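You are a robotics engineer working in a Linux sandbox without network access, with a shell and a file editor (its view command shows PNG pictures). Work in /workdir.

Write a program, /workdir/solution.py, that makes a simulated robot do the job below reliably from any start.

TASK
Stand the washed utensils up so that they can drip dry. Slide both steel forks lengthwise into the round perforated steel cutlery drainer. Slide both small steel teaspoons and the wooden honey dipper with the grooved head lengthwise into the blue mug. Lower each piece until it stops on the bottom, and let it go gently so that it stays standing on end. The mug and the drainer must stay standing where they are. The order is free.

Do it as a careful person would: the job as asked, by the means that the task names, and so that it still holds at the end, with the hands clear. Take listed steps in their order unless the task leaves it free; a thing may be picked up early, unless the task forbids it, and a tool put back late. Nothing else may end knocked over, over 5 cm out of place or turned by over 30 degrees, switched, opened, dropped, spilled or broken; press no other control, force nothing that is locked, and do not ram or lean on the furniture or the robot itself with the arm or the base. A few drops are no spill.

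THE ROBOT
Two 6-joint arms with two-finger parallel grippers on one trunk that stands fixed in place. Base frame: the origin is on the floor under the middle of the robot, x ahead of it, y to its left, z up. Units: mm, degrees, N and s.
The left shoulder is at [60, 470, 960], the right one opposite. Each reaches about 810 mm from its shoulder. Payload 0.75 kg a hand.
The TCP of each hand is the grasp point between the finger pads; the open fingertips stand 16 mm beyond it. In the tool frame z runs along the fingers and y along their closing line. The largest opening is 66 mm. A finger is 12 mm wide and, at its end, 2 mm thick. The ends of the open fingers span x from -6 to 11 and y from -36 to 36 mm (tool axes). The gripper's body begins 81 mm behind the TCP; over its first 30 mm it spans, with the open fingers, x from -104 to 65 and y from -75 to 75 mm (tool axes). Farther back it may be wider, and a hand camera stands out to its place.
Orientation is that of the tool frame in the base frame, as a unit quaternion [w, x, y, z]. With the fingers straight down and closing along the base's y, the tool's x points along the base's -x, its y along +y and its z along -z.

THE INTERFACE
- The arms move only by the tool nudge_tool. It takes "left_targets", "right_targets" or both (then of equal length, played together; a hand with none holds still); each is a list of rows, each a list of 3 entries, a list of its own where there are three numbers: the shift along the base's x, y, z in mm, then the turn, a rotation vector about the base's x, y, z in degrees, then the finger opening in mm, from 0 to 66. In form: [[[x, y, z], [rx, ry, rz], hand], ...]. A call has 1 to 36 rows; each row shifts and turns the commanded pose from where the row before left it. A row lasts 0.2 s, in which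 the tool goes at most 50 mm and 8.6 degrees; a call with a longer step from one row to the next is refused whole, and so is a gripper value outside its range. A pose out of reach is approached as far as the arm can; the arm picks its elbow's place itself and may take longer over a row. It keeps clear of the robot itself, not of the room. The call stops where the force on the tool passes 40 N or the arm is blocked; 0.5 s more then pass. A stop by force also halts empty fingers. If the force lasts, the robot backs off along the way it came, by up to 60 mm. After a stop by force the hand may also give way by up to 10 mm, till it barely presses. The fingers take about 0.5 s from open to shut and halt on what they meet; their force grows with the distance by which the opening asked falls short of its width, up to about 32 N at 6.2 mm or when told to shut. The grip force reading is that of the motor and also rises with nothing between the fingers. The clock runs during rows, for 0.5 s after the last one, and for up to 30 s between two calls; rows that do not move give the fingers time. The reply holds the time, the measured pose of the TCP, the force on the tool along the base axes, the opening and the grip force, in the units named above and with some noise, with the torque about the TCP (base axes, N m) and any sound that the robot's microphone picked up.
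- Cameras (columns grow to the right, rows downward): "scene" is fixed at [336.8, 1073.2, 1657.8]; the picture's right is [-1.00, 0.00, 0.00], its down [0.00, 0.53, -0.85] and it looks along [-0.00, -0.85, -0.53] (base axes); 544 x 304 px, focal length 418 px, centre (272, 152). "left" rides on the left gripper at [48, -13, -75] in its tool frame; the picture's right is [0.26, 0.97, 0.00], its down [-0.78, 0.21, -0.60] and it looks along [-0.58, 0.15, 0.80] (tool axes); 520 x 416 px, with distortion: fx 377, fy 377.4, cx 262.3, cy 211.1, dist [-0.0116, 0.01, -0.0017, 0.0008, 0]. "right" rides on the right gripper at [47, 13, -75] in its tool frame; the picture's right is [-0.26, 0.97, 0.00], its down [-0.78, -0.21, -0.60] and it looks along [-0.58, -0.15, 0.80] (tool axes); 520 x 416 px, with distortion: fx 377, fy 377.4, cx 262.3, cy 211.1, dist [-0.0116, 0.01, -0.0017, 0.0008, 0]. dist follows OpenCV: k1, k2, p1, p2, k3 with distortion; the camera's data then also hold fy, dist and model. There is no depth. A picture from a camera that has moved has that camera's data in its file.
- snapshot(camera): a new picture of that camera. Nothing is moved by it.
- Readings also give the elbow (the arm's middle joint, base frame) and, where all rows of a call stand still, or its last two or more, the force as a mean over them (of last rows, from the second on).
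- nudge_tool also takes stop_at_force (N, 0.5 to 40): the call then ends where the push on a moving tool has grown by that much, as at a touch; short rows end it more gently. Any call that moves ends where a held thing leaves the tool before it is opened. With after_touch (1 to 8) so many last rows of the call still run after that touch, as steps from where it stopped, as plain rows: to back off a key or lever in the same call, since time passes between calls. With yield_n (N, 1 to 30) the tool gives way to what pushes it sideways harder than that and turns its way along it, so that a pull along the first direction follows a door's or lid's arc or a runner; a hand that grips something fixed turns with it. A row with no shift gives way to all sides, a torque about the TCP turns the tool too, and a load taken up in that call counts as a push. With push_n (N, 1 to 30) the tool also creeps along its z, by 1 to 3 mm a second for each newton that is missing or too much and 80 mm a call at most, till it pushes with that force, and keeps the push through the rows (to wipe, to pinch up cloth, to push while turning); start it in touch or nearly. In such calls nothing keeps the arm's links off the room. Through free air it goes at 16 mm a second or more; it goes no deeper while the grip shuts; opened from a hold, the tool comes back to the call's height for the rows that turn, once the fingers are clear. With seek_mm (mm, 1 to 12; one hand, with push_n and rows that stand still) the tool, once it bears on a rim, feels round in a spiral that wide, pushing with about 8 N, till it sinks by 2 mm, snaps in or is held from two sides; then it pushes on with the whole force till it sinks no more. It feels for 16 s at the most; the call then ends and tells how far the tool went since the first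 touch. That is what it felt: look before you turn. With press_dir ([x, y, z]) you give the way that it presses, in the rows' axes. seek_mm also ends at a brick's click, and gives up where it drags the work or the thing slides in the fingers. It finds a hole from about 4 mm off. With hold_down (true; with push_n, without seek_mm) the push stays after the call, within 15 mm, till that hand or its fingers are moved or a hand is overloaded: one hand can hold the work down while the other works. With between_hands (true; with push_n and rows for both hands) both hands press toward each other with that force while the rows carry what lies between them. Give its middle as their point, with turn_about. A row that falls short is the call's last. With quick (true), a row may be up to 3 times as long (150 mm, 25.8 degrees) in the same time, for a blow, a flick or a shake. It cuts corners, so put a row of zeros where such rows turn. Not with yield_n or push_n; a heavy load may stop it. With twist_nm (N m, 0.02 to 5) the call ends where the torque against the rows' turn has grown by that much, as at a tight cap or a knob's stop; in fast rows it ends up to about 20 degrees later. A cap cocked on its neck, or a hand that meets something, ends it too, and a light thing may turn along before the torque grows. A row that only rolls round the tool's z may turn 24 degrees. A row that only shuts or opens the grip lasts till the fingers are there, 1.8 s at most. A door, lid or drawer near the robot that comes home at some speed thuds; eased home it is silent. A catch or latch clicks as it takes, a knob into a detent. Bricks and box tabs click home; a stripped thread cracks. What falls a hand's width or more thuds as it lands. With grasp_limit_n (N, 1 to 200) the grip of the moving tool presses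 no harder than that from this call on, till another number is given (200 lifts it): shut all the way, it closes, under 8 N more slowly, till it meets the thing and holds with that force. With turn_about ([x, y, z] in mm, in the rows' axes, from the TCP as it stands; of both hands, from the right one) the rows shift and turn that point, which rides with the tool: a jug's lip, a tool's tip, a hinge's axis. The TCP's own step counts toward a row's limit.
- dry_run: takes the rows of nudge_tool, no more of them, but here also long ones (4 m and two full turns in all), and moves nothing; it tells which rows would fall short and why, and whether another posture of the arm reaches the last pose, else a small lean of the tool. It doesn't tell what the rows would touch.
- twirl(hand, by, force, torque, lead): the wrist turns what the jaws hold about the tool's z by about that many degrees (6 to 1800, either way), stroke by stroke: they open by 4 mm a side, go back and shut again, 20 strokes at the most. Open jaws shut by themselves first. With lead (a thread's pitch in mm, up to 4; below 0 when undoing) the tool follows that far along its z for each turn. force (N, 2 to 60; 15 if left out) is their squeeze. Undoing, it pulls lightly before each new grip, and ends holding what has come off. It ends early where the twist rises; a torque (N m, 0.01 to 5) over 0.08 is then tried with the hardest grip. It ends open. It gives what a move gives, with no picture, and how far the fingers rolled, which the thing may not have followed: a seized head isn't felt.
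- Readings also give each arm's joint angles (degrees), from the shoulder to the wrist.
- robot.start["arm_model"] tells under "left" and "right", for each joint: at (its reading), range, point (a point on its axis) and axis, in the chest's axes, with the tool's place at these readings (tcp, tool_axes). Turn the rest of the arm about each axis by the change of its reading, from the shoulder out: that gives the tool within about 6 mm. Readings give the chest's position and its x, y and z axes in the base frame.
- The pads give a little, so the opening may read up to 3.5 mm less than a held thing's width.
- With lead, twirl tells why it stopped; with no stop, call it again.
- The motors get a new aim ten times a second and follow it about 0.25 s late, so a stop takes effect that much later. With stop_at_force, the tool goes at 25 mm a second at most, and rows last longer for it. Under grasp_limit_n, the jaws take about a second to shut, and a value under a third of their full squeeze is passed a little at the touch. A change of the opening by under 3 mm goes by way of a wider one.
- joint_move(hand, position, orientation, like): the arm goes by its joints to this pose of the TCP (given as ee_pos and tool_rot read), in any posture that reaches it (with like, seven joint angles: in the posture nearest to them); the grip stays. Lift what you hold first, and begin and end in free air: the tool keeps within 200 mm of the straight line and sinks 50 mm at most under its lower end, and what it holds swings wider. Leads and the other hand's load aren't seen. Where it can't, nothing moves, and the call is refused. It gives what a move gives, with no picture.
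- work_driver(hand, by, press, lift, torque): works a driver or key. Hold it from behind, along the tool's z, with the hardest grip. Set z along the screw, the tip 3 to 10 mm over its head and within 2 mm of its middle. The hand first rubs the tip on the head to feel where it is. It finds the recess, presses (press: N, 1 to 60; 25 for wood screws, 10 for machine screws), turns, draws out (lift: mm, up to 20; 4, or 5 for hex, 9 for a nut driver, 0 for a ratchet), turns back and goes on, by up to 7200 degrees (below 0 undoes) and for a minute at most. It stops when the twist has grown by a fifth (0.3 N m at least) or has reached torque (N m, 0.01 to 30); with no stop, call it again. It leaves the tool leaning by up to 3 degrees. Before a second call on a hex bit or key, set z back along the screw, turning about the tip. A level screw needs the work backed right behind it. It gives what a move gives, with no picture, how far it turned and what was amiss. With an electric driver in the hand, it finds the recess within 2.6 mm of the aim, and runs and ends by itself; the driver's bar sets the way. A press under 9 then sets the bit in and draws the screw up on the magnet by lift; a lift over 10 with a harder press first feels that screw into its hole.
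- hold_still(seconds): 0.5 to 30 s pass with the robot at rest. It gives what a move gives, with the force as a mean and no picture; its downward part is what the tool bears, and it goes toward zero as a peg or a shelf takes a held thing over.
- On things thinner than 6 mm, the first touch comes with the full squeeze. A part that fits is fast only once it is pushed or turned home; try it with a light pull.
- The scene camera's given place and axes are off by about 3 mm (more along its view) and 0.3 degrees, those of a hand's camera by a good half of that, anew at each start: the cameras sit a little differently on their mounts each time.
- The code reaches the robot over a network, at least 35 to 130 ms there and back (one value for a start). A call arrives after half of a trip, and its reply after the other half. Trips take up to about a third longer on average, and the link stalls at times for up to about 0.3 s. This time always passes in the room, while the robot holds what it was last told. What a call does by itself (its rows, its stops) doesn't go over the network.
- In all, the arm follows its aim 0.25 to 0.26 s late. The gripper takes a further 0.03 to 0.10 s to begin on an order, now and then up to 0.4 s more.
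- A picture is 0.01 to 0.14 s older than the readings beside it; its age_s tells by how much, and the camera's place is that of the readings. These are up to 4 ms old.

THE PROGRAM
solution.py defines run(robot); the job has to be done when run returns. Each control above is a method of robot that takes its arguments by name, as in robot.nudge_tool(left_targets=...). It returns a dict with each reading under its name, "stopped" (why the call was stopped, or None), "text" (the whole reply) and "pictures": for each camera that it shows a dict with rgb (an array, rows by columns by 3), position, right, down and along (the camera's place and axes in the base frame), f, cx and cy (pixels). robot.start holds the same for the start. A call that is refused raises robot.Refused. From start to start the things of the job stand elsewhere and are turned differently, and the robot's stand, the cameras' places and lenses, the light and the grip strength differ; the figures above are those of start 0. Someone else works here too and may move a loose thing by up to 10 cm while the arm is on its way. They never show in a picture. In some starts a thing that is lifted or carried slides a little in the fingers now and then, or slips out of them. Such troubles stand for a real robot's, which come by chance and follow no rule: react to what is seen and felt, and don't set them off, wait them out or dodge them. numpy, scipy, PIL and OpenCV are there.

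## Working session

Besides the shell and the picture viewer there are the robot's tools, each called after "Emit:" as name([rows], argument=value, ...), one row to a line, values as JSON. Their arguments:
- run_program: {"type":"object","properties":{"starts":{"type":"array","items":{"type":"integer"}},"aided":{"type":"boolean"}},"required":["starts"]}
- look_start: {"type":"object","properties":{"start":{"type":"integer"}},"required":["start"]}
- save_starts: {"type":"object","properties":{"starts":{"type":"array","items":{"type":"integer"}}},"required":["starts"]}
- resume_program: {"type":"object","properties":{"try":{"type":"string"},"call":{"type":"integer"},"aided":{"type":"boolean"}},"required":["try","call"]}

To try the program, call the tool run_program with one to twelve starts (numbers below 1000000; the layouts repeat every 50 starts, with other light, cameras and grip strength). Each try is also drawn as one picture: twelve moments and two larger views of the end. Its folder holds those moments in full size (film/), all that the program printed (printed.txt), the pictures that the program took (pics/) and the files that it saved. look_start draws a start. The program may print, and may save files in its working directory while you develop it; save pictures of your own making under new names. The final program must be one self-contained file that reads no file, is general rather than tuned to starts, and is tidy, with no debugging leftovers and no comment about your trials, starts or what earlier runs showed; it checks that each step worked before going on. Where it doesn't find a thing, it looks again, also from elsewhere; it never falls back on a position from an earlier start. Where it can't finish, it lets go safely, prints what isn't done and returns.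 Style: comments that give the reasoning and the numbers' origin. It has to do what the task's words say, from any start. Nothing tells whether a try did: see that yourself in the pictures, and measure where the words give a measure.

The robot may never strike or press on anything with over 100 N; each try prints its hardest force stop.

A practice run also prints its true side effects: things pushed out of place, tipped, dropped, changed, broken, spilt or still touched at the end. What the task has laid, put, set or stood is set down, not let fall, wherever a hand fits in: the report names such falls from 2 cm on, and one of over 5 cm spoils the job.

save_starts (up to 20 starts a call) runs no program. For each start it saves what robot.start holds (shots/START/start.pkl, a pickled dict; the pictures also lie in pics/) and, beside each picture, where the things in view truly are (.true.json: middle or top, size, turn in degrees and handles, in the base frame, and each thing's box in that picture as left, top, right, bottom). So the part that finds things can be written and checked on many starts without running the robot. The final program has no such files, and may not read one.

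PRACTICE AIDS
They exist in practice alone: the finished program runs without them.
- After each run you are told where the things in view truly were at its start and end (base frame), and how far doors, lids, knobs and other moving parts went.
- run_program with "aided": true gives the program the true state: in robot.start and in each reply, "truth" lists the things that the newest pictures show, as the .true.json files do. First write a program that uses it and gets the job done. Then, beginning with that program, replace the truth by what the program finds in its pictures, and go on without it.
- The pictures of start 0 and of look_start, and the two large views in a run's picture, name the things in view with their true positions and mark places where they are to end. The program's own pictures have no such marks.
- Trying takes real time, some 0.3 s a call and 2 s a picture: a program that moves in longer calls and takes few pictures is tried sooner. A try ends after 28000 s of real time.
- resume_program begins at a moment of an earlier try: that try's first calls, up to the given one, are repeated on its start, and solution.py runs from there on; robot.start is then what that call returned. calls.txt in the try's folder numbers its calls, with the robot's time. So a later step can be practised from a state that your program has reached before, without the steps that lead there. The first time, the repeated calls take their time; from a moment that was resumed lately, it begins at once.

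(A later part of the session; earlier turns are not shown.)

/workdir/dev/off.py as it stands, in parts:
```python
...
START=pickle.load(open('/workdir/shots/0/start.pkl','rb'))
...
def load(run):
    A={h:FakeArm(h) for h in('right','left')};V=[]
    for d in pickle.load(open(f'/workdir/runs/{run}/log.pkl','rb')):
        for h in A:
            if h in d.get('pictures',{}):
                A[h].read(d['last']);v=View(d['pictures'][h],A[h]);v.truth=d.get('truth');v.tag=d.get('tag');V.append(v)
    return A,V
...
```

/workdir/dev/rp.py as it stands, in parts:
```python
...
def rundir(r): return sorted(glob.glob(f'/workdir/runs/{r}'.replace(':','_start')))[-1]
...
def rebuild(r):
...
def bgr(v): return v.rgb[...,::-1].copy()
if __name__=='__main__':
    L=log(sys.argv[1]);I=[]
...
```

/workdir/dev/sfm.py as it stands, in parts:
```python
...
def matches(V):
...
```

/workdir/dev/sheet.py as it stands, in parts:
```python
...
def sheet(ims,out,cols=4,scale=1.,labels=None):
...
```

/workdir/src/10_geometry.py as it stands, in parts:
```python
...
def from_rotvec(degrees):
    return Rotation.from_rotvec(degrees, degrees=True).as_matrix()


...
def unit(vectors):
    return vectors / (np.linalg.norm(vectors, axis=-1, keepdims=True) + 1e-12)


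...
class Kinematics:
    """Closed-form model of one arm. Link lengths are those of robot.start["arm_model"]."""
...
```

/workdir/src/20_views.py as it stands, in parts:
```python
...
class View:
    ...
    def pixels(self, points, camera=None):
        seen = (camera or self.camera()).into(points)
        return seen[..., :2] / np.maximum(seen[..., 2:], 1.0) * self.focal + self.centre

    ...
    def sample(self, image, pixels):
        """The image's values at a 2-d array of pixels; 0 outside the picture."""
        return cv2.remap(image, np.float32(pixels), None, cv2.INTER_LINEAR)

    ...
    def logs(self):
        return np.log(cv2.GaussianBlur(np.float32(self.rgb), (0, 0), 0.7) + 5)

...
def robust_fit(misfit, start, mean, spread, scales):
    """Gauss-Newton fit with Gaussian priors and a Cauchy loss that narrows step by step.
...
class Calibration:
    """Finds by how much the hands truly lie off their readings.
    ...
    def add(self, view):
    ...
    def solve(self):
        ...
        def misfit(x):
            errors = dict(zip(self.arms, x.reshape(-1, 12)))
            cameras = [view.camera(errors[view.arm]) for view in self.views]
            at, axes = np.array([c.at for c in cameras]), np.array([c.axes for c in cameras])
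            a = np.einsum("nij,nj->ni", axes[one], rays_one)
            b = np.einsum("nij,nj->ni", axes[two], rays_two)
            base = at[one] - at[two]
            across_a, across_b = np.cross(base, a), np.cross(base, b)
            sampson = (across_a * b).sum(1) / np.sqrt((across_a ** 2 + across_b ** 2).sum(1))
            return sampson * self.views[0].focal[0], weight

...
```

```bash
cd /workdir && cat > dev/k0.py <<'EOF'
"cache views' joints/mounts and all pair matches of a run -> /tmp/k_RUN.pkl"
import os;os.environ['OMP_NUM_THREADS']=os.environ['OPENBLAS_NUM_THREADS']='1'
from rp import *
cv2.setNumThreads(1)
for r in sys.argv[1:]:
    A,V=rebuild(r);C=Calibration(list(A.values()))
    for v in V.values(): C.add(v)
    pickle.dump(dict(views=[(v.i,v.arm.side,v.joints,v.mount.at,v.mount.axes,v.gap) for v in C.views],matches=C.matches,err={h:A[h].errors for h in A},f=C.views[0].focal[0]),open(rundir(r)+'/matches.pkl','wb'))
    print(r,len(V),len(C.matches),sum(len(m[2]) for m in C.matches),*[A[h].errors for h in A],flush=True)
EOF
cd dev && (python3 k0.py 015:5 015:6 015:7 015:10 013:5 013:6 012:0 012:1 & python3 k0.py 016:6 016:12 016:14 016:16 013:7 013:10 012:2 012:3; wait)
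```

```text
015:5 84 616 11835 [ 1.6 -0.5 -0.5 -2.6 -0.7 -3.7 -0.4  0.1 -1.1  0.2  0.1  0.1] [ 0.2 -0.   0.  -2.6 -0.1  0.2 -0.7  0.7  2.5  0.  -0.1 -0.1]
015:6 84 619 11225 [ 0.5  0.4 -0.2 -0.6 -2.  -1.3 -0.1  3.6 -0.2  0.3  0.1  0.1] [ 0.2  0.2  0.1 -0.9 -0.5  4.7  0.6  1.7 -2.2  0.   0.1  0.1]
015:7 82 645 13396 [ 1.5  0.1 -0.4 -4.5 -0.5 -5.7 -1.8  2.   0.5  0.1  0.1  0.1] [-1.3  0.1 -0.5  3.6  0.3  1.9  0.2  2.7  3.1  0.1 -0.1 -0.1]
015:10 82 544 10156 [-1.2 -0.3 -0.4  4.9  0.6  2.5 -0.6  0.7 -1.4  0.2  0.2  0.1] [-0.4 -0.2 -0.  -0.1  1.5  1.8 -0.7 -2.5  0.6 -0.   0.1  0.1]
013:5 23 115 2605 [ 1.5 -0.8 -0.4 -2.4 -0.8 -3.8 -0.  -0.1 -1.2  0.2  0.1  0.1] [ 0.1 -0.2  0.2 -2.7 -0.5  0.2 -0.9  0.7  2.   0.  -0.  -0. ]
016:6 208 6626 128329 [ 0.8  0.5 -0.  -0.7 -2.1 -1.3  0.4  1.2  0.5 -0.   0.1  0. ] [-0.7 -0.   0.3  0.4 -0.   4.6  0.2  0.2  0.3 -0.   0.1  0. ]
013:6 76 413 7325 [ 0.6 -0.3  0.2 -0.7 -2.1 -1.4  0.1  2.6 -0.   0.1  0.1  0. ] [-0.4  0.1 -0.1  0.1 -0.2  4.6  0.4  0.8 -0.2  0.1  0.1  0.1]
012:0 65 351 6182 [ 1.4 -0.2  0.2 -2.7 -1.9  1.  -0.5 -1.   1.7  0.2  0.   0. ] [-1.6  0.1 -0.5  3.   1.7  0.4  0.8  3.2  1.   0.3 -0.3 -0.2]
016:12 87 1604 32426 [ 0.1 -0.8  0.1  0.1 -1.4  1.  -0.6  1.  -0.1  0.4  0.1  0.1] [-1.7  1.3  0.   1.7 -1.9 -5.8  0.1 -3.   4.  -0.1  0.1  0.1]
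012:1 66 346 6187 [ 1.1 -0.1  0.1 -2.3 -0.8 -1.5  1.1 -1.5 -0.2  0.   0.1  0. ] [-1.8  0.3 -0.5  4.6  0.5 -3.  -1.1  0.3  1.4  0.2 -0.2 -0.2]
016:14 97 1589 29743 [ 0.7  0.1 -0.5 -1.6  0.3 -0.8 -0.5 -0.5 -3.4 -0.   0.1  0.1] [ 0.9  0.1  0.1 -3.3  0.1  1.6 -1.1 -0.  -0.9 -0.  -0.  -0. ]
016:16 74 529 10818 [ 0.1 -0.4 -0.2 -0.3 -0.9  2.5 -0.2  0.9  2.2  0.   0.1  0.1] [-1.   0.1 -0.2  1.2 -0.8  2.  -3.   0.6  0.8 -0.1  0.1  0.1]
013:7 31 149 3850 [ 1.4 -0.2 -0.1 -4.4 -0.5 -5.8 -1.6  2.4  0.4  0.1  0.   0. ] [-1.3  0.3 -0.5  3.8  0.1  1.8  0.3  1.7  4.2  0.1 -0.1 -0.1]
013:10 73 482 8500 [-1.4 -0.4 -0.   5.   0.4  2.5 -0.   0.9 -1.9  0.1  0.   0. ] [-0.1 -0.3  0.2 -0.4  1.3  1.9 -0.9 -1.5 -0.4  0.1  0.1  0.1]
012:2 64 403 7542 [ 1.   0.3 -0.8 -1.   1.5  0.7 -0.2 -1.3 -0.7 -0.2  0.1  0.1] [-0.3  0.8  0.5 -3.1  2.6  0.8 -1.   2.6 -0.5  0.1 -0.1 -0. ]
012:3 68 299 5163 [ 0.2 -0.4  0.3 -0.5  1.3 -2.9 -0.1  0.9  2.1  0.1  0.   0. ] [-0.2 -0.2 -0.1  0.5  1.2  1.5  2.2  1.1  4.4  0.2 -0.1 -0.1]
```

```bash
cd /workdir && cat > dev/k1.py <<'EOF'
"calibration study: vectorised"
import os;os.environ['OMP_NUM_THREADS']=os.environ['OPENBLAS_NUM_THREADS']='1'
from rp import *
from scipy.spatial.transform import Rotation as Rot
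MOD={h:Kinematics(h,START) for h in('right','left')}
RUNS='015:5 015:6 015:7 015:10 016:6 016:12 016:14 016:16 013:6 013:10 012:0 012:1 012:2 012:3'.split()
def R(ax,d): return Rot.from_euler(ax,d[:,None],degrees=True).as_matrix()
def fk(q,sg,sh):
    up=R('z',sg*q[:,0])@R('y',q[:,1]);fo=up@R('y',q[:,2]);r4=fo@R('z',sg*q[:,3]);r5=r4@R('y',q[:,4]);ax=r5@R('z',sg*q[:,5])
    el=sh+up@Kinematics.UPPER_ARM;wr=el+fo[:,:,2]*300
    return wr+ax[:,:,2]*199.8,ax,(up,fo,r4,el,wr)
def torques(q,sg,sh):
    p,ax,(up,fo,r4,el,wr)=fk(q,sg,sh);g=np.array([0,0,-1.])
    hand=wr+ax@[-8,0,75.];fore=(el+wr)/2;upper=sh*.3+el*.7
    T=lambda o,a,ms:sum(m*(np.cross(c-o,g)*a).sum(1) for m,c in ms)*9.81e-3
    H=[(.8,hand)];F=H+[(.75,fore)];U=F+[(.8,upper)]
    return np.column_stack([0*q[:,0],T(sh,up[:,:,1],U),T(el,up[:,:,1],F),sg*T(wr,fo[:,:,2],H),T(wr,r4[:,:,1],H),sg*T(wr,ax[:,:,2],H)])
class D:
    def __init__(s,r,n=None):
        d=pickle.load(open(rundir(r)+'/matches.pkl','rb'));V=d['views'][:n or 100];s.r=r;s.f=d['f']
        s.idx=[v[0] for v in V];s.left=np.array([v[1]=='left' for v in V]).astype(int);s.q=np.array([v[2] for v in V]);s.ma=np.array([v[3] for v in V]);s.mR=np.array([v[4] for v in V]);s.gap=np.array([v[5] for v in V])
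        s.sg=1-2.*s.left;s.sh=np.array([MOD[v[1]].shoulder for v in V]);s.tau=torques(s.q,s.sg,s.sh)
        M=[m for m in d['matches'] if m[0]<len(V)];c=[len(m[2]) for m in M]
        s.one,s.two=(np.repeat([m[k] for m in M],c) for k in(0,1));s.r1,s.r2=(np.vstack([m[k] for m in M]) for k in(2,3));s.w=np.repeat(np.minimum(1,np.sqrt(15/np.array(c))),c)
        s.x0=np.r_[d['err']['right'],d['err']['left']]
    def cams(s,x,G=np.zeros(12)):
        e=x[:24].reshape(2,12)[s.left];p,ax,_=fk(s.q+e[:,:6]+s.tau*G[:6]+np.tanh(s.tau/[1,.3,.3,.03,.03,.005])*G[6:],s.sg,s.sh)
        return p+np.einsum('nij,nj->ni',ax,s.ma+np.einsum('nij,nj->ni',s.mR,e[:,6:9])),ax@s.mR@from_rotvec(e[:,9:])
    def res(s,x,G=np.zeros(12)):
        at,ax=s.cams(x,G);a=np.einsum('nij,nj->ni',ax[s.one],s.r1);b=np.einsum('nij,nj->ni',ax[s.two],s.r2);A,B=at[s.one],at[s.two];base=A-B
        ca,cb=np.cross(base,a),np.cross(base,b);ep=(ca*b).sum(1)/np.sqrt((ca**2+cb**2).sum(1))*s.f
        P=A+a*((900-A[:,2])/np.minimum(a[:,2],-.05))[:,None]
        along=(np.cross(unit(P-B),unit(b))*unit(cb)).sum(1)*s.f/1.4
        n=np.cross(a,b);t=(np.cross(B-A,b)*n).sum(1)/(n*n).sum(1);s.X=A+a*t[:,None];s.ang=np.degrees(np.arcsin(np.linalg.norm(np.cross(unit(a),unit(b)),axis=1)))
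        return ep,along
SP=np.tile(Calibration.SPREAD,2)
if __name__=='__main__':
    np.set_printoptions(precision=2)
    for r in sys.argv[1:]:
        d=D(r);f=lambda x:(d.res(x)[0],d.w);x=robust_fit(f,d.x0,0,SP,(3,2,1,1,.7,.7));e=d.res(x)[0];e0=d.res(d.x0)[0]
        g=lambda x:(d.res(x,x[24:])[0],d.w);y=robust_fit(g,np.r_[x,np.zeros(12)],0,np.r_[SP,1e-3,.3,.5,2,2,5,1e-3,1e-3,1e-3,.5,.5,.5],(2,1,1,.7,.7));e2=d.res(y,y[24:])[0]
        print(r,'in .5px',*[np.mean(abs(k)<.5).round(3) for k in(e0,e,e2)],'G',y[25:30],y[33:])
        print('   ',d.x0[[0,1,2,3,4,5,6,7,8,12,13,14,15,16,17,18,19,20]].round(1));print('   ',x[[0,1,2,3,4,5,6,7,8,12,13,14,15,16,17,18,19,20]].round(1));print('   ',y[[0,1,2,3,4,5,6,7,8,12,13,14,15,16,17,18,19,20]].round(1),flush=True)
EOF
cd dev && (python3 k1.py 015:5 015:6 015:7 015:10 > /tmp/a & python3 k1.py 016:6 016:12 016:14 016:16 > /tmp/b; wait; cat /tmp/a /tmp/b)
```

```text
015:5 in .5px 0.15 0.23 0.239 G [-0.01  0.05 -0.1  -0.04 -3.55] [ 0.01 -0.    0.05]
    [ 1.6 -0.5 -0.5 -2.6 -0.7 -3.7 -0.4  0.1 -1.1  0.2 -0.   0.  -2.6 -0.1  0.2 -0.7  0.7  2.5]
    [ 1.3 -0.3 -0.2 -2.4 -0.6 -3.9 -0.6  1.2 -1.1  0.9  0.4 -0.2 -3.2 -0.3  0.2 -0.9  0.3  1.5]
    [ 1.1  0.3 -0.5 -2.4 -0.6 -3.9 -0.4  0.3 -1.4  1.   0.5 -0.5 -3.2 -0.3  0.2 -0.7  0.1  1.4]
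015:6 in .5px 0.147 0.196 0.205 G [-0.01  0.03  0.07 -0.05 -1.22] [-0.01  0.01  0.04]
    [ 0.5  0.4 -0.2 -0.6 -2.  -1.3 -0.1  3.6 -0.2  0.2  0.2  0.1 -0.9 -0.5  4.7  0.6  1.7 -2.2]
    [ 0.5  0.7  0.1 -0.6 -2.2 -1.2  0.9  2.6 -0.2 -0.3  0.6 -0.2 -0.1 -0.1  4.6  0.5  0.8 -0.8]
    [ 0.5  0.5  0.  -0.6 -2.2 -1.3  0.6  2.3  0.2 -0.4  0.6 -0.3 -0.1 -0.1  4.6  0.5  0.3 -0.8]
015:7 in .5px 0.236 0.271 0.271 G [-0.    0.04 -0.02 -0.04  0.65] [-0.    0.   -0.03]
    [ 1.5  0.1 -0.4 -4.5 -0.5 -5.7 -1.8  2.   0.5 -1.3  0.1 -0.5  3.6  0.3  1.9  0.2  2.7  3.1]
    [ 1.4  0.1 -0.2 -4.4 -0.6 -5.7 -1.7  1.9  0.4 -1.2 -0.1 -0.4  3.6  0.1  1.8  0.6  1.5  3.7]
    [ 1.4  0.1 -0.4 -4.4 -0.6 -5.7 -1.7  1.8  0.3 -1.2 -0.  -0.5  3.6  0.1  1.8  0.6  1.5  3.6]
015:10 in .5px 0.195 0.253 0.257 G [ 0.04 -0.06  0.08  0.02 -1.27] [0.   0.02 0.  ]
    [-1.2 -0.3 -0.4  4.9  0.6  2.5 -0.6  0.7 -1.4 -0.4 -0.2 -0.  -0.1  1.5  1.8 -0.7 -2.5  0.6]
    [-1.6 -0.6 -0.1  5.   0.4  2.4 -0.5  0.2 -1.1 -0.1  0.1 -0.5 -0.7  1.4  1.8 -0.8 -1.2 -0.7]
    [-1.6 -0.8  0.2  5.   0.4  2.4 -0.5  0.  -1.2  0.  -0.4 -0.  -0.7  1.4  1.8 -0.8 -0.7 -0.8]
016:6 in .5px 0.175 0.211 0.211 G [-0.   -0.05  0.09  0.14 -0.45] [-0.    0.    0.03]
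    [ 0.8  0.5 -0.  -0.7 -2.1 -1.3  0.4  1.2  0.5 -0.7 -0.   0.3  0.4 -0.   4.6  0.2  0.2  0.3]
    [ 0.6  0.3  0.1 -0.6 -2.2 -1.4 -0.   2.1  0.2 -0.4  0.2 -0.1  0.  -0.1  4.6  0.6  0.3 -0.7]
    [ 0.5  0.3  0.3 -0.6 -2.2 -1.4  0.1  2.1  0.4 -0.4  0.3  0.1 -0.  -0.2  4.6  0.6  0.3 -0.5]
016:12 in .5px 0.151 0.191 0.198 G [-0.04 -0.01  0.4   0.35 -1.58] [-0.01 -0.02  0.08]
    [ 0.1 -0.8  0.1  0.1 -1.4  1.  -0.6  1.  -0.1 -1.7  1.3  0.   1.7 -1.9 -5.8  0.1 -3.   4. ]
    [-0.1 -1.4 -0.1  0.  -1.3  1.2 -0.7 -0.2 -0.3 -0.9  0.5 -0.4  0.7 -1.9 -6.   0.5 -0.3  2.1]
    [-0.3 -0.7 -0.1 -0.  -1.2  1.1 -0.9 -0.7  0.4 -0.6  0.9 -0.6  0.6 -2.1 -6.1  0.5 -0.3  3.3]
016:14 in .5px 0.224 0.247 0.251 G [-0.03 -0.06  0.33  0.25 -0.91] [-0.01  0.02 -0.01]
    [ 0.7  0.1 -0.5 -1.6  0.3 -0.8 -0.5 -0.5 -3.4  0.9  0.1  0.1 -3.3  0.1  1.6 -1.1 -0.  -0.9]
    [ 0.6  0.5 -0.5 -1.7  0.1 -0.8  0.  -0.7 -2.6  0.9  0.7 -0.4 -3.4  0.1  1.6 -0.9 -0.8 -1.2]
    [ 0.7  0.7 -0.3 -1.8  0.1 -0.8  0.1 -1.  -2.   0.9  0.9 -0.2 -3.4  0.   1.6 -0.9 -1.  -0.7]
016:16 in .5px 0.195 0.263 0.271 G [ 0.01  0.04  0.15  0.08 -5.68] [ 0.01 -0.02  0.15]
    [ 0.1 -0.4 -0.2 -0.3 -0.9  2.5 -0.2  0.9  2.2 -1.   0.1 -0.2  1.2 -0.8  2.  -3.   0.6  0.8]
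    [ 0.2 -0.  -0.2 -0.4 -0.9  2.4 -0.4  1.1  2.5 -0.5 -0.1 -0.3  1.2 -0.9  2.  -3.2 -0.9  0.7]
    [ 0.2 -0.  -0.3 -0.4 -0.9  2.4 -0.4  0.6  2.9 -0.5 -0.3 -0.3  1.2 -0.9  2.  -3.1 -1.2  1. ]
```

```bash
cd /workdir/dev && cat > k2.py <<'EOF'
from k1 import *
np.set_printoptions(precision=2)
for r in sys.argv[1:]:
    d=D(r);f=lambda x:(d.res(x)[0],d.w);x=robust_fit(f,d.x0,0,SP,(3,2,1,1,.7,.7));e,al=d.res(x)
    print(r,np.histogram(abs(e),[0,.25,.5,1,2,4,8,16,1e9])[0]/len(e))
    for i,j in sorted(set(zip(d.one,d.two))):
        m=(d.one==i)&(d.two==j)
        if i<18 and (abs(e[m])<3).sum()>12:
            k=m&(abs(e)<3);print(i,j,m.sum(),k.sum(),'med %.2f mad %.2f'%(np.median(e[k]),np.median(abs(e[k]-np.median(e[k])))),'ang %d'%np.median(d.ang[k]),'z',np.percentile(d.X[k,2],[10,30,50,70,90]).round())
EOF
python3 k2.py 016:12; python3 rp.py 016:12 6 0.5 0-45
```

```text
016:12 [0.11 0.08 0.1  0.08 0.07 0.07 0.06 0.42]
1 0 49 30 med -0.34 mad 0.38 ang 14 z [599. 892. 906. 911. 931.]
2 1 30 18 med -0.28 mad 1.03 ang 9 z [911. 917. 919. 924. 947.]
3 0 28 17 med -0.04 mad 0.56 ang 11 z [ 82. 732. 914. 920. 929.]
4 3 59 38 med -0.71 mad 0.49 ang 4 z [-212.  719.  881.  905.  917.]
6 5 53 44 med -0.25 mad 0.22 ang 4 z [903. 909. 916. 924. 930.]
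7 0 20 13 med -0.21 mad 0.40 ang 21 z [905. 908. 915. 919. 923.]
7 4 30 13 med -0.45 mad 0.47 ang 7 z [908. 914. 922. 928. 932.]
7 5 36 23 med 0.08 mad 0.52 ang 13 z [909. 916. 922. 922. 928.]
7 6 40 20 med -0.28 mad 0.45 ang 16 z [ 913.  919.  923.  929. 1007.]
10 9 58 49 med -0.38 mad 0.26 ang 9 z [  3. 888. 901. 914. 983.]
11 9 21 15 med -0.29 mad 0.54 ang 17 z [888. 898. 900. 907. 915.]
11 10 49 39 med 0.10 mad 0.26 ang 8 z [173. 896. 899. 900. 916.]
12 9 49 37 med 0.32 mad 0.52 ang 7 z [-73.  36. 887. 896. 900.]
12 11 27 22 med -0.15 mad 0.23 ang 20 z [879. 896. 898. 900. 902.]
13 9 69 58 med 0.26 mad 0.48 ang 8 z [107. 899. 902. 912. 984.]
13 10 54 39 med 0.31 mad 0.35 ang 15 z [ 17. 895. 899. 901. 912.]
13 11 40 28 med 0.76 mad 0.40 ang 19 z [345. 897. 899. 903. 913.]
13 12 76 66 med -0.51 mad 0.40 ang 2 z [ 73. 724. 890. 901. 934.]
14 9 44 32 med 0.50 mad 0.41 ang 13 z [895. 898. 902. 908. 943.]
14 10 46 35 med -0.02 mad 0.51 ang 21 z [892. 897. 898. 901. 908.]
14 11 44 32 med 0.10 mad 0.37 ang 25 z [795. 896. 897. 900. 904.]
14 12 48 39 med 0.04 mad 0.41 ang 4 z [216. 873. 892. 904. 914.]
14 13 77 72 med -0.22 mad 0.30 ang 7 z [ 95. 801. 891. 902. 914.]
15 9 24 17 med 0.58 mad 0.42 ang 22 z [891. 895. 897. 898. 907.]
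15 10 26 14 med 0.46 mad 0.33 ang 33 z [261. 895. 896. 897. 899.]
15 11 29 18 med 0.30 mad 0.37 ang 39 z [513. 895. 897. 898. 901.]
15 13 27 17 med -0.38 mad 0.40 ang 18 z [ 98. 868. 894. 900. 914.]
15 14 57 50 med -0.11 mad 0.27 ang 11 z [792. 889. 896. 902. 917.]
16 9 31 21 med 0.25 mad 0.32 ang 22 z [894. 897. 902. 909. 987.]
16 13 26 19 med -0.27 mad 0.13 ang 17 z [886. 893. 897. 903. 929.]
16 14 41 33 med -0.29 mad 0.23 ang 11 z [889. 899. 908. 913. 970.]
16 15 119 101 med 0.25 mad 0.33 ang 2 z [ 886.  905.  920.  936. 1007.]
17 14 28 20 med -0.03 mad 0.27 ang 16 z [ 721.  893.  899.  983. 1066.]
17 15 79 69 med -0.10 mad 0.26 ang 4 z [766. 901. 914. 938. 983.]
17 16 77 66 med -0.17 mad 0.56 ang 4 z [874. 903. 925. 950. 998.]
```

View /workdir/v/a.png

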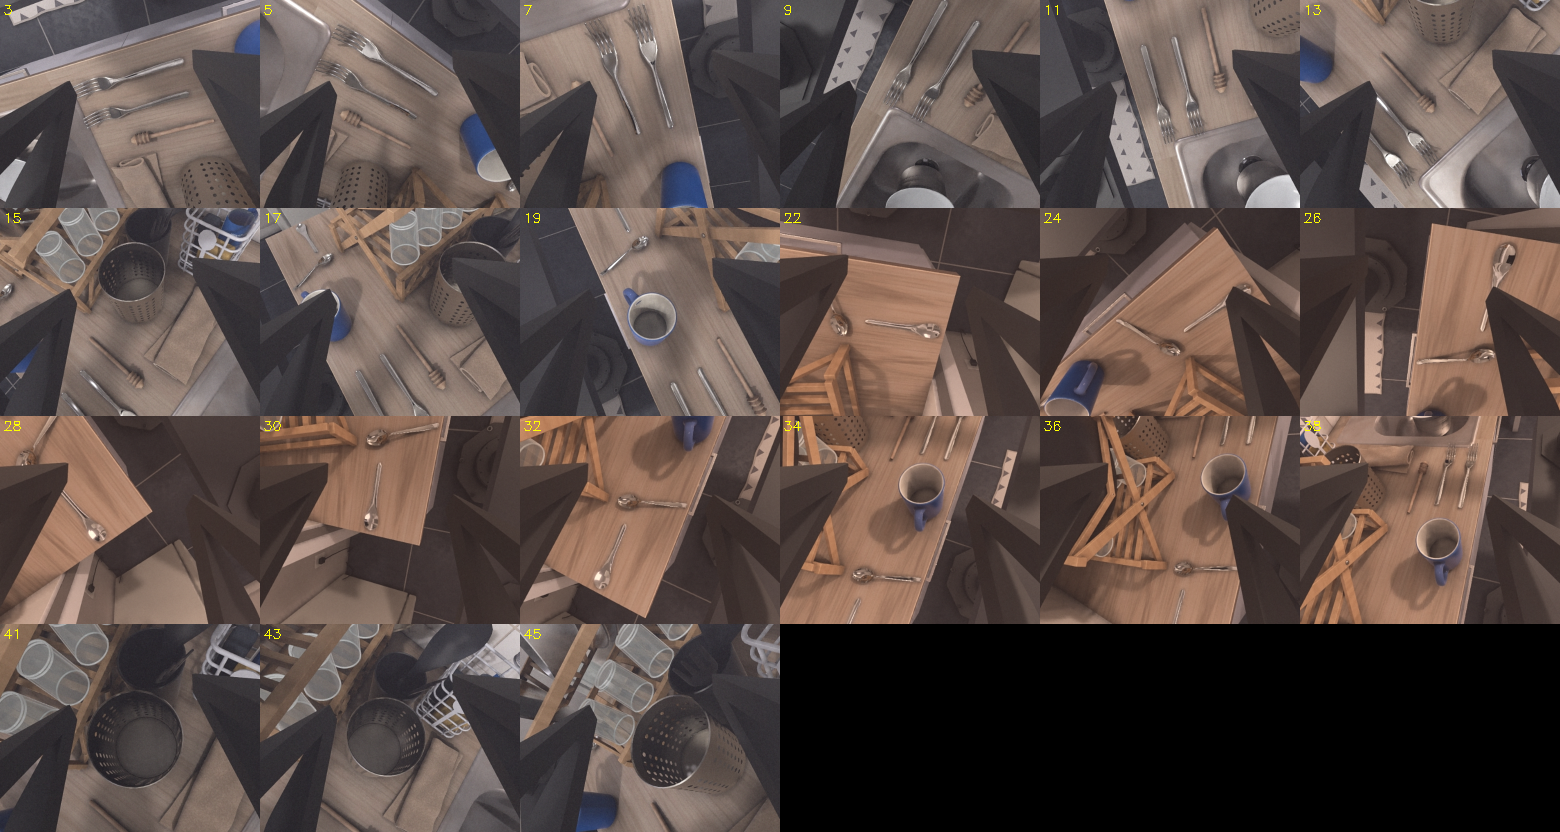

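```bash
cd /workdir/dev && cat > k3.py <<'EOF'
from k1 import *
A,V=rebuild(sys.argv[1]);V=list(V.values())[:18]
x,y=np.mgrid[250:650:1.,-400:400:1.];P=np.dstack([x,y,x*0+900]);I=[]
for v in [V[i] for i in(0,2,5,8,9,13,14,17)]:
    px=v.pixels(P);m=np.float32(v.sample(v.free,px)>.99);w=v.sample(v.warmth,px)-v.arm.wood
    m*=cv2.erode(np.float32(abs(cv2.GaussianBlur(w,(0,0),1.5))<.06),np.ones((7,7),np.uint8))
    g=v.sample(v.logs.mean(2),px);B=lambda a,s:cv2.GaussianBlur(a*m,(0,0),s)/(cv2.GaussianBlur(m,(0,0),s)+1e-6)
    b=(B(g,1)-B(g,4))*m;I.append(np.dstack([np.uint8(np.clip(128+b*3000,0,255))]*3))
sheet(I,'/workdir/v/a.png',2,.9)
EOF
python3 k3.py 016:12
```

```text
(no output)
```

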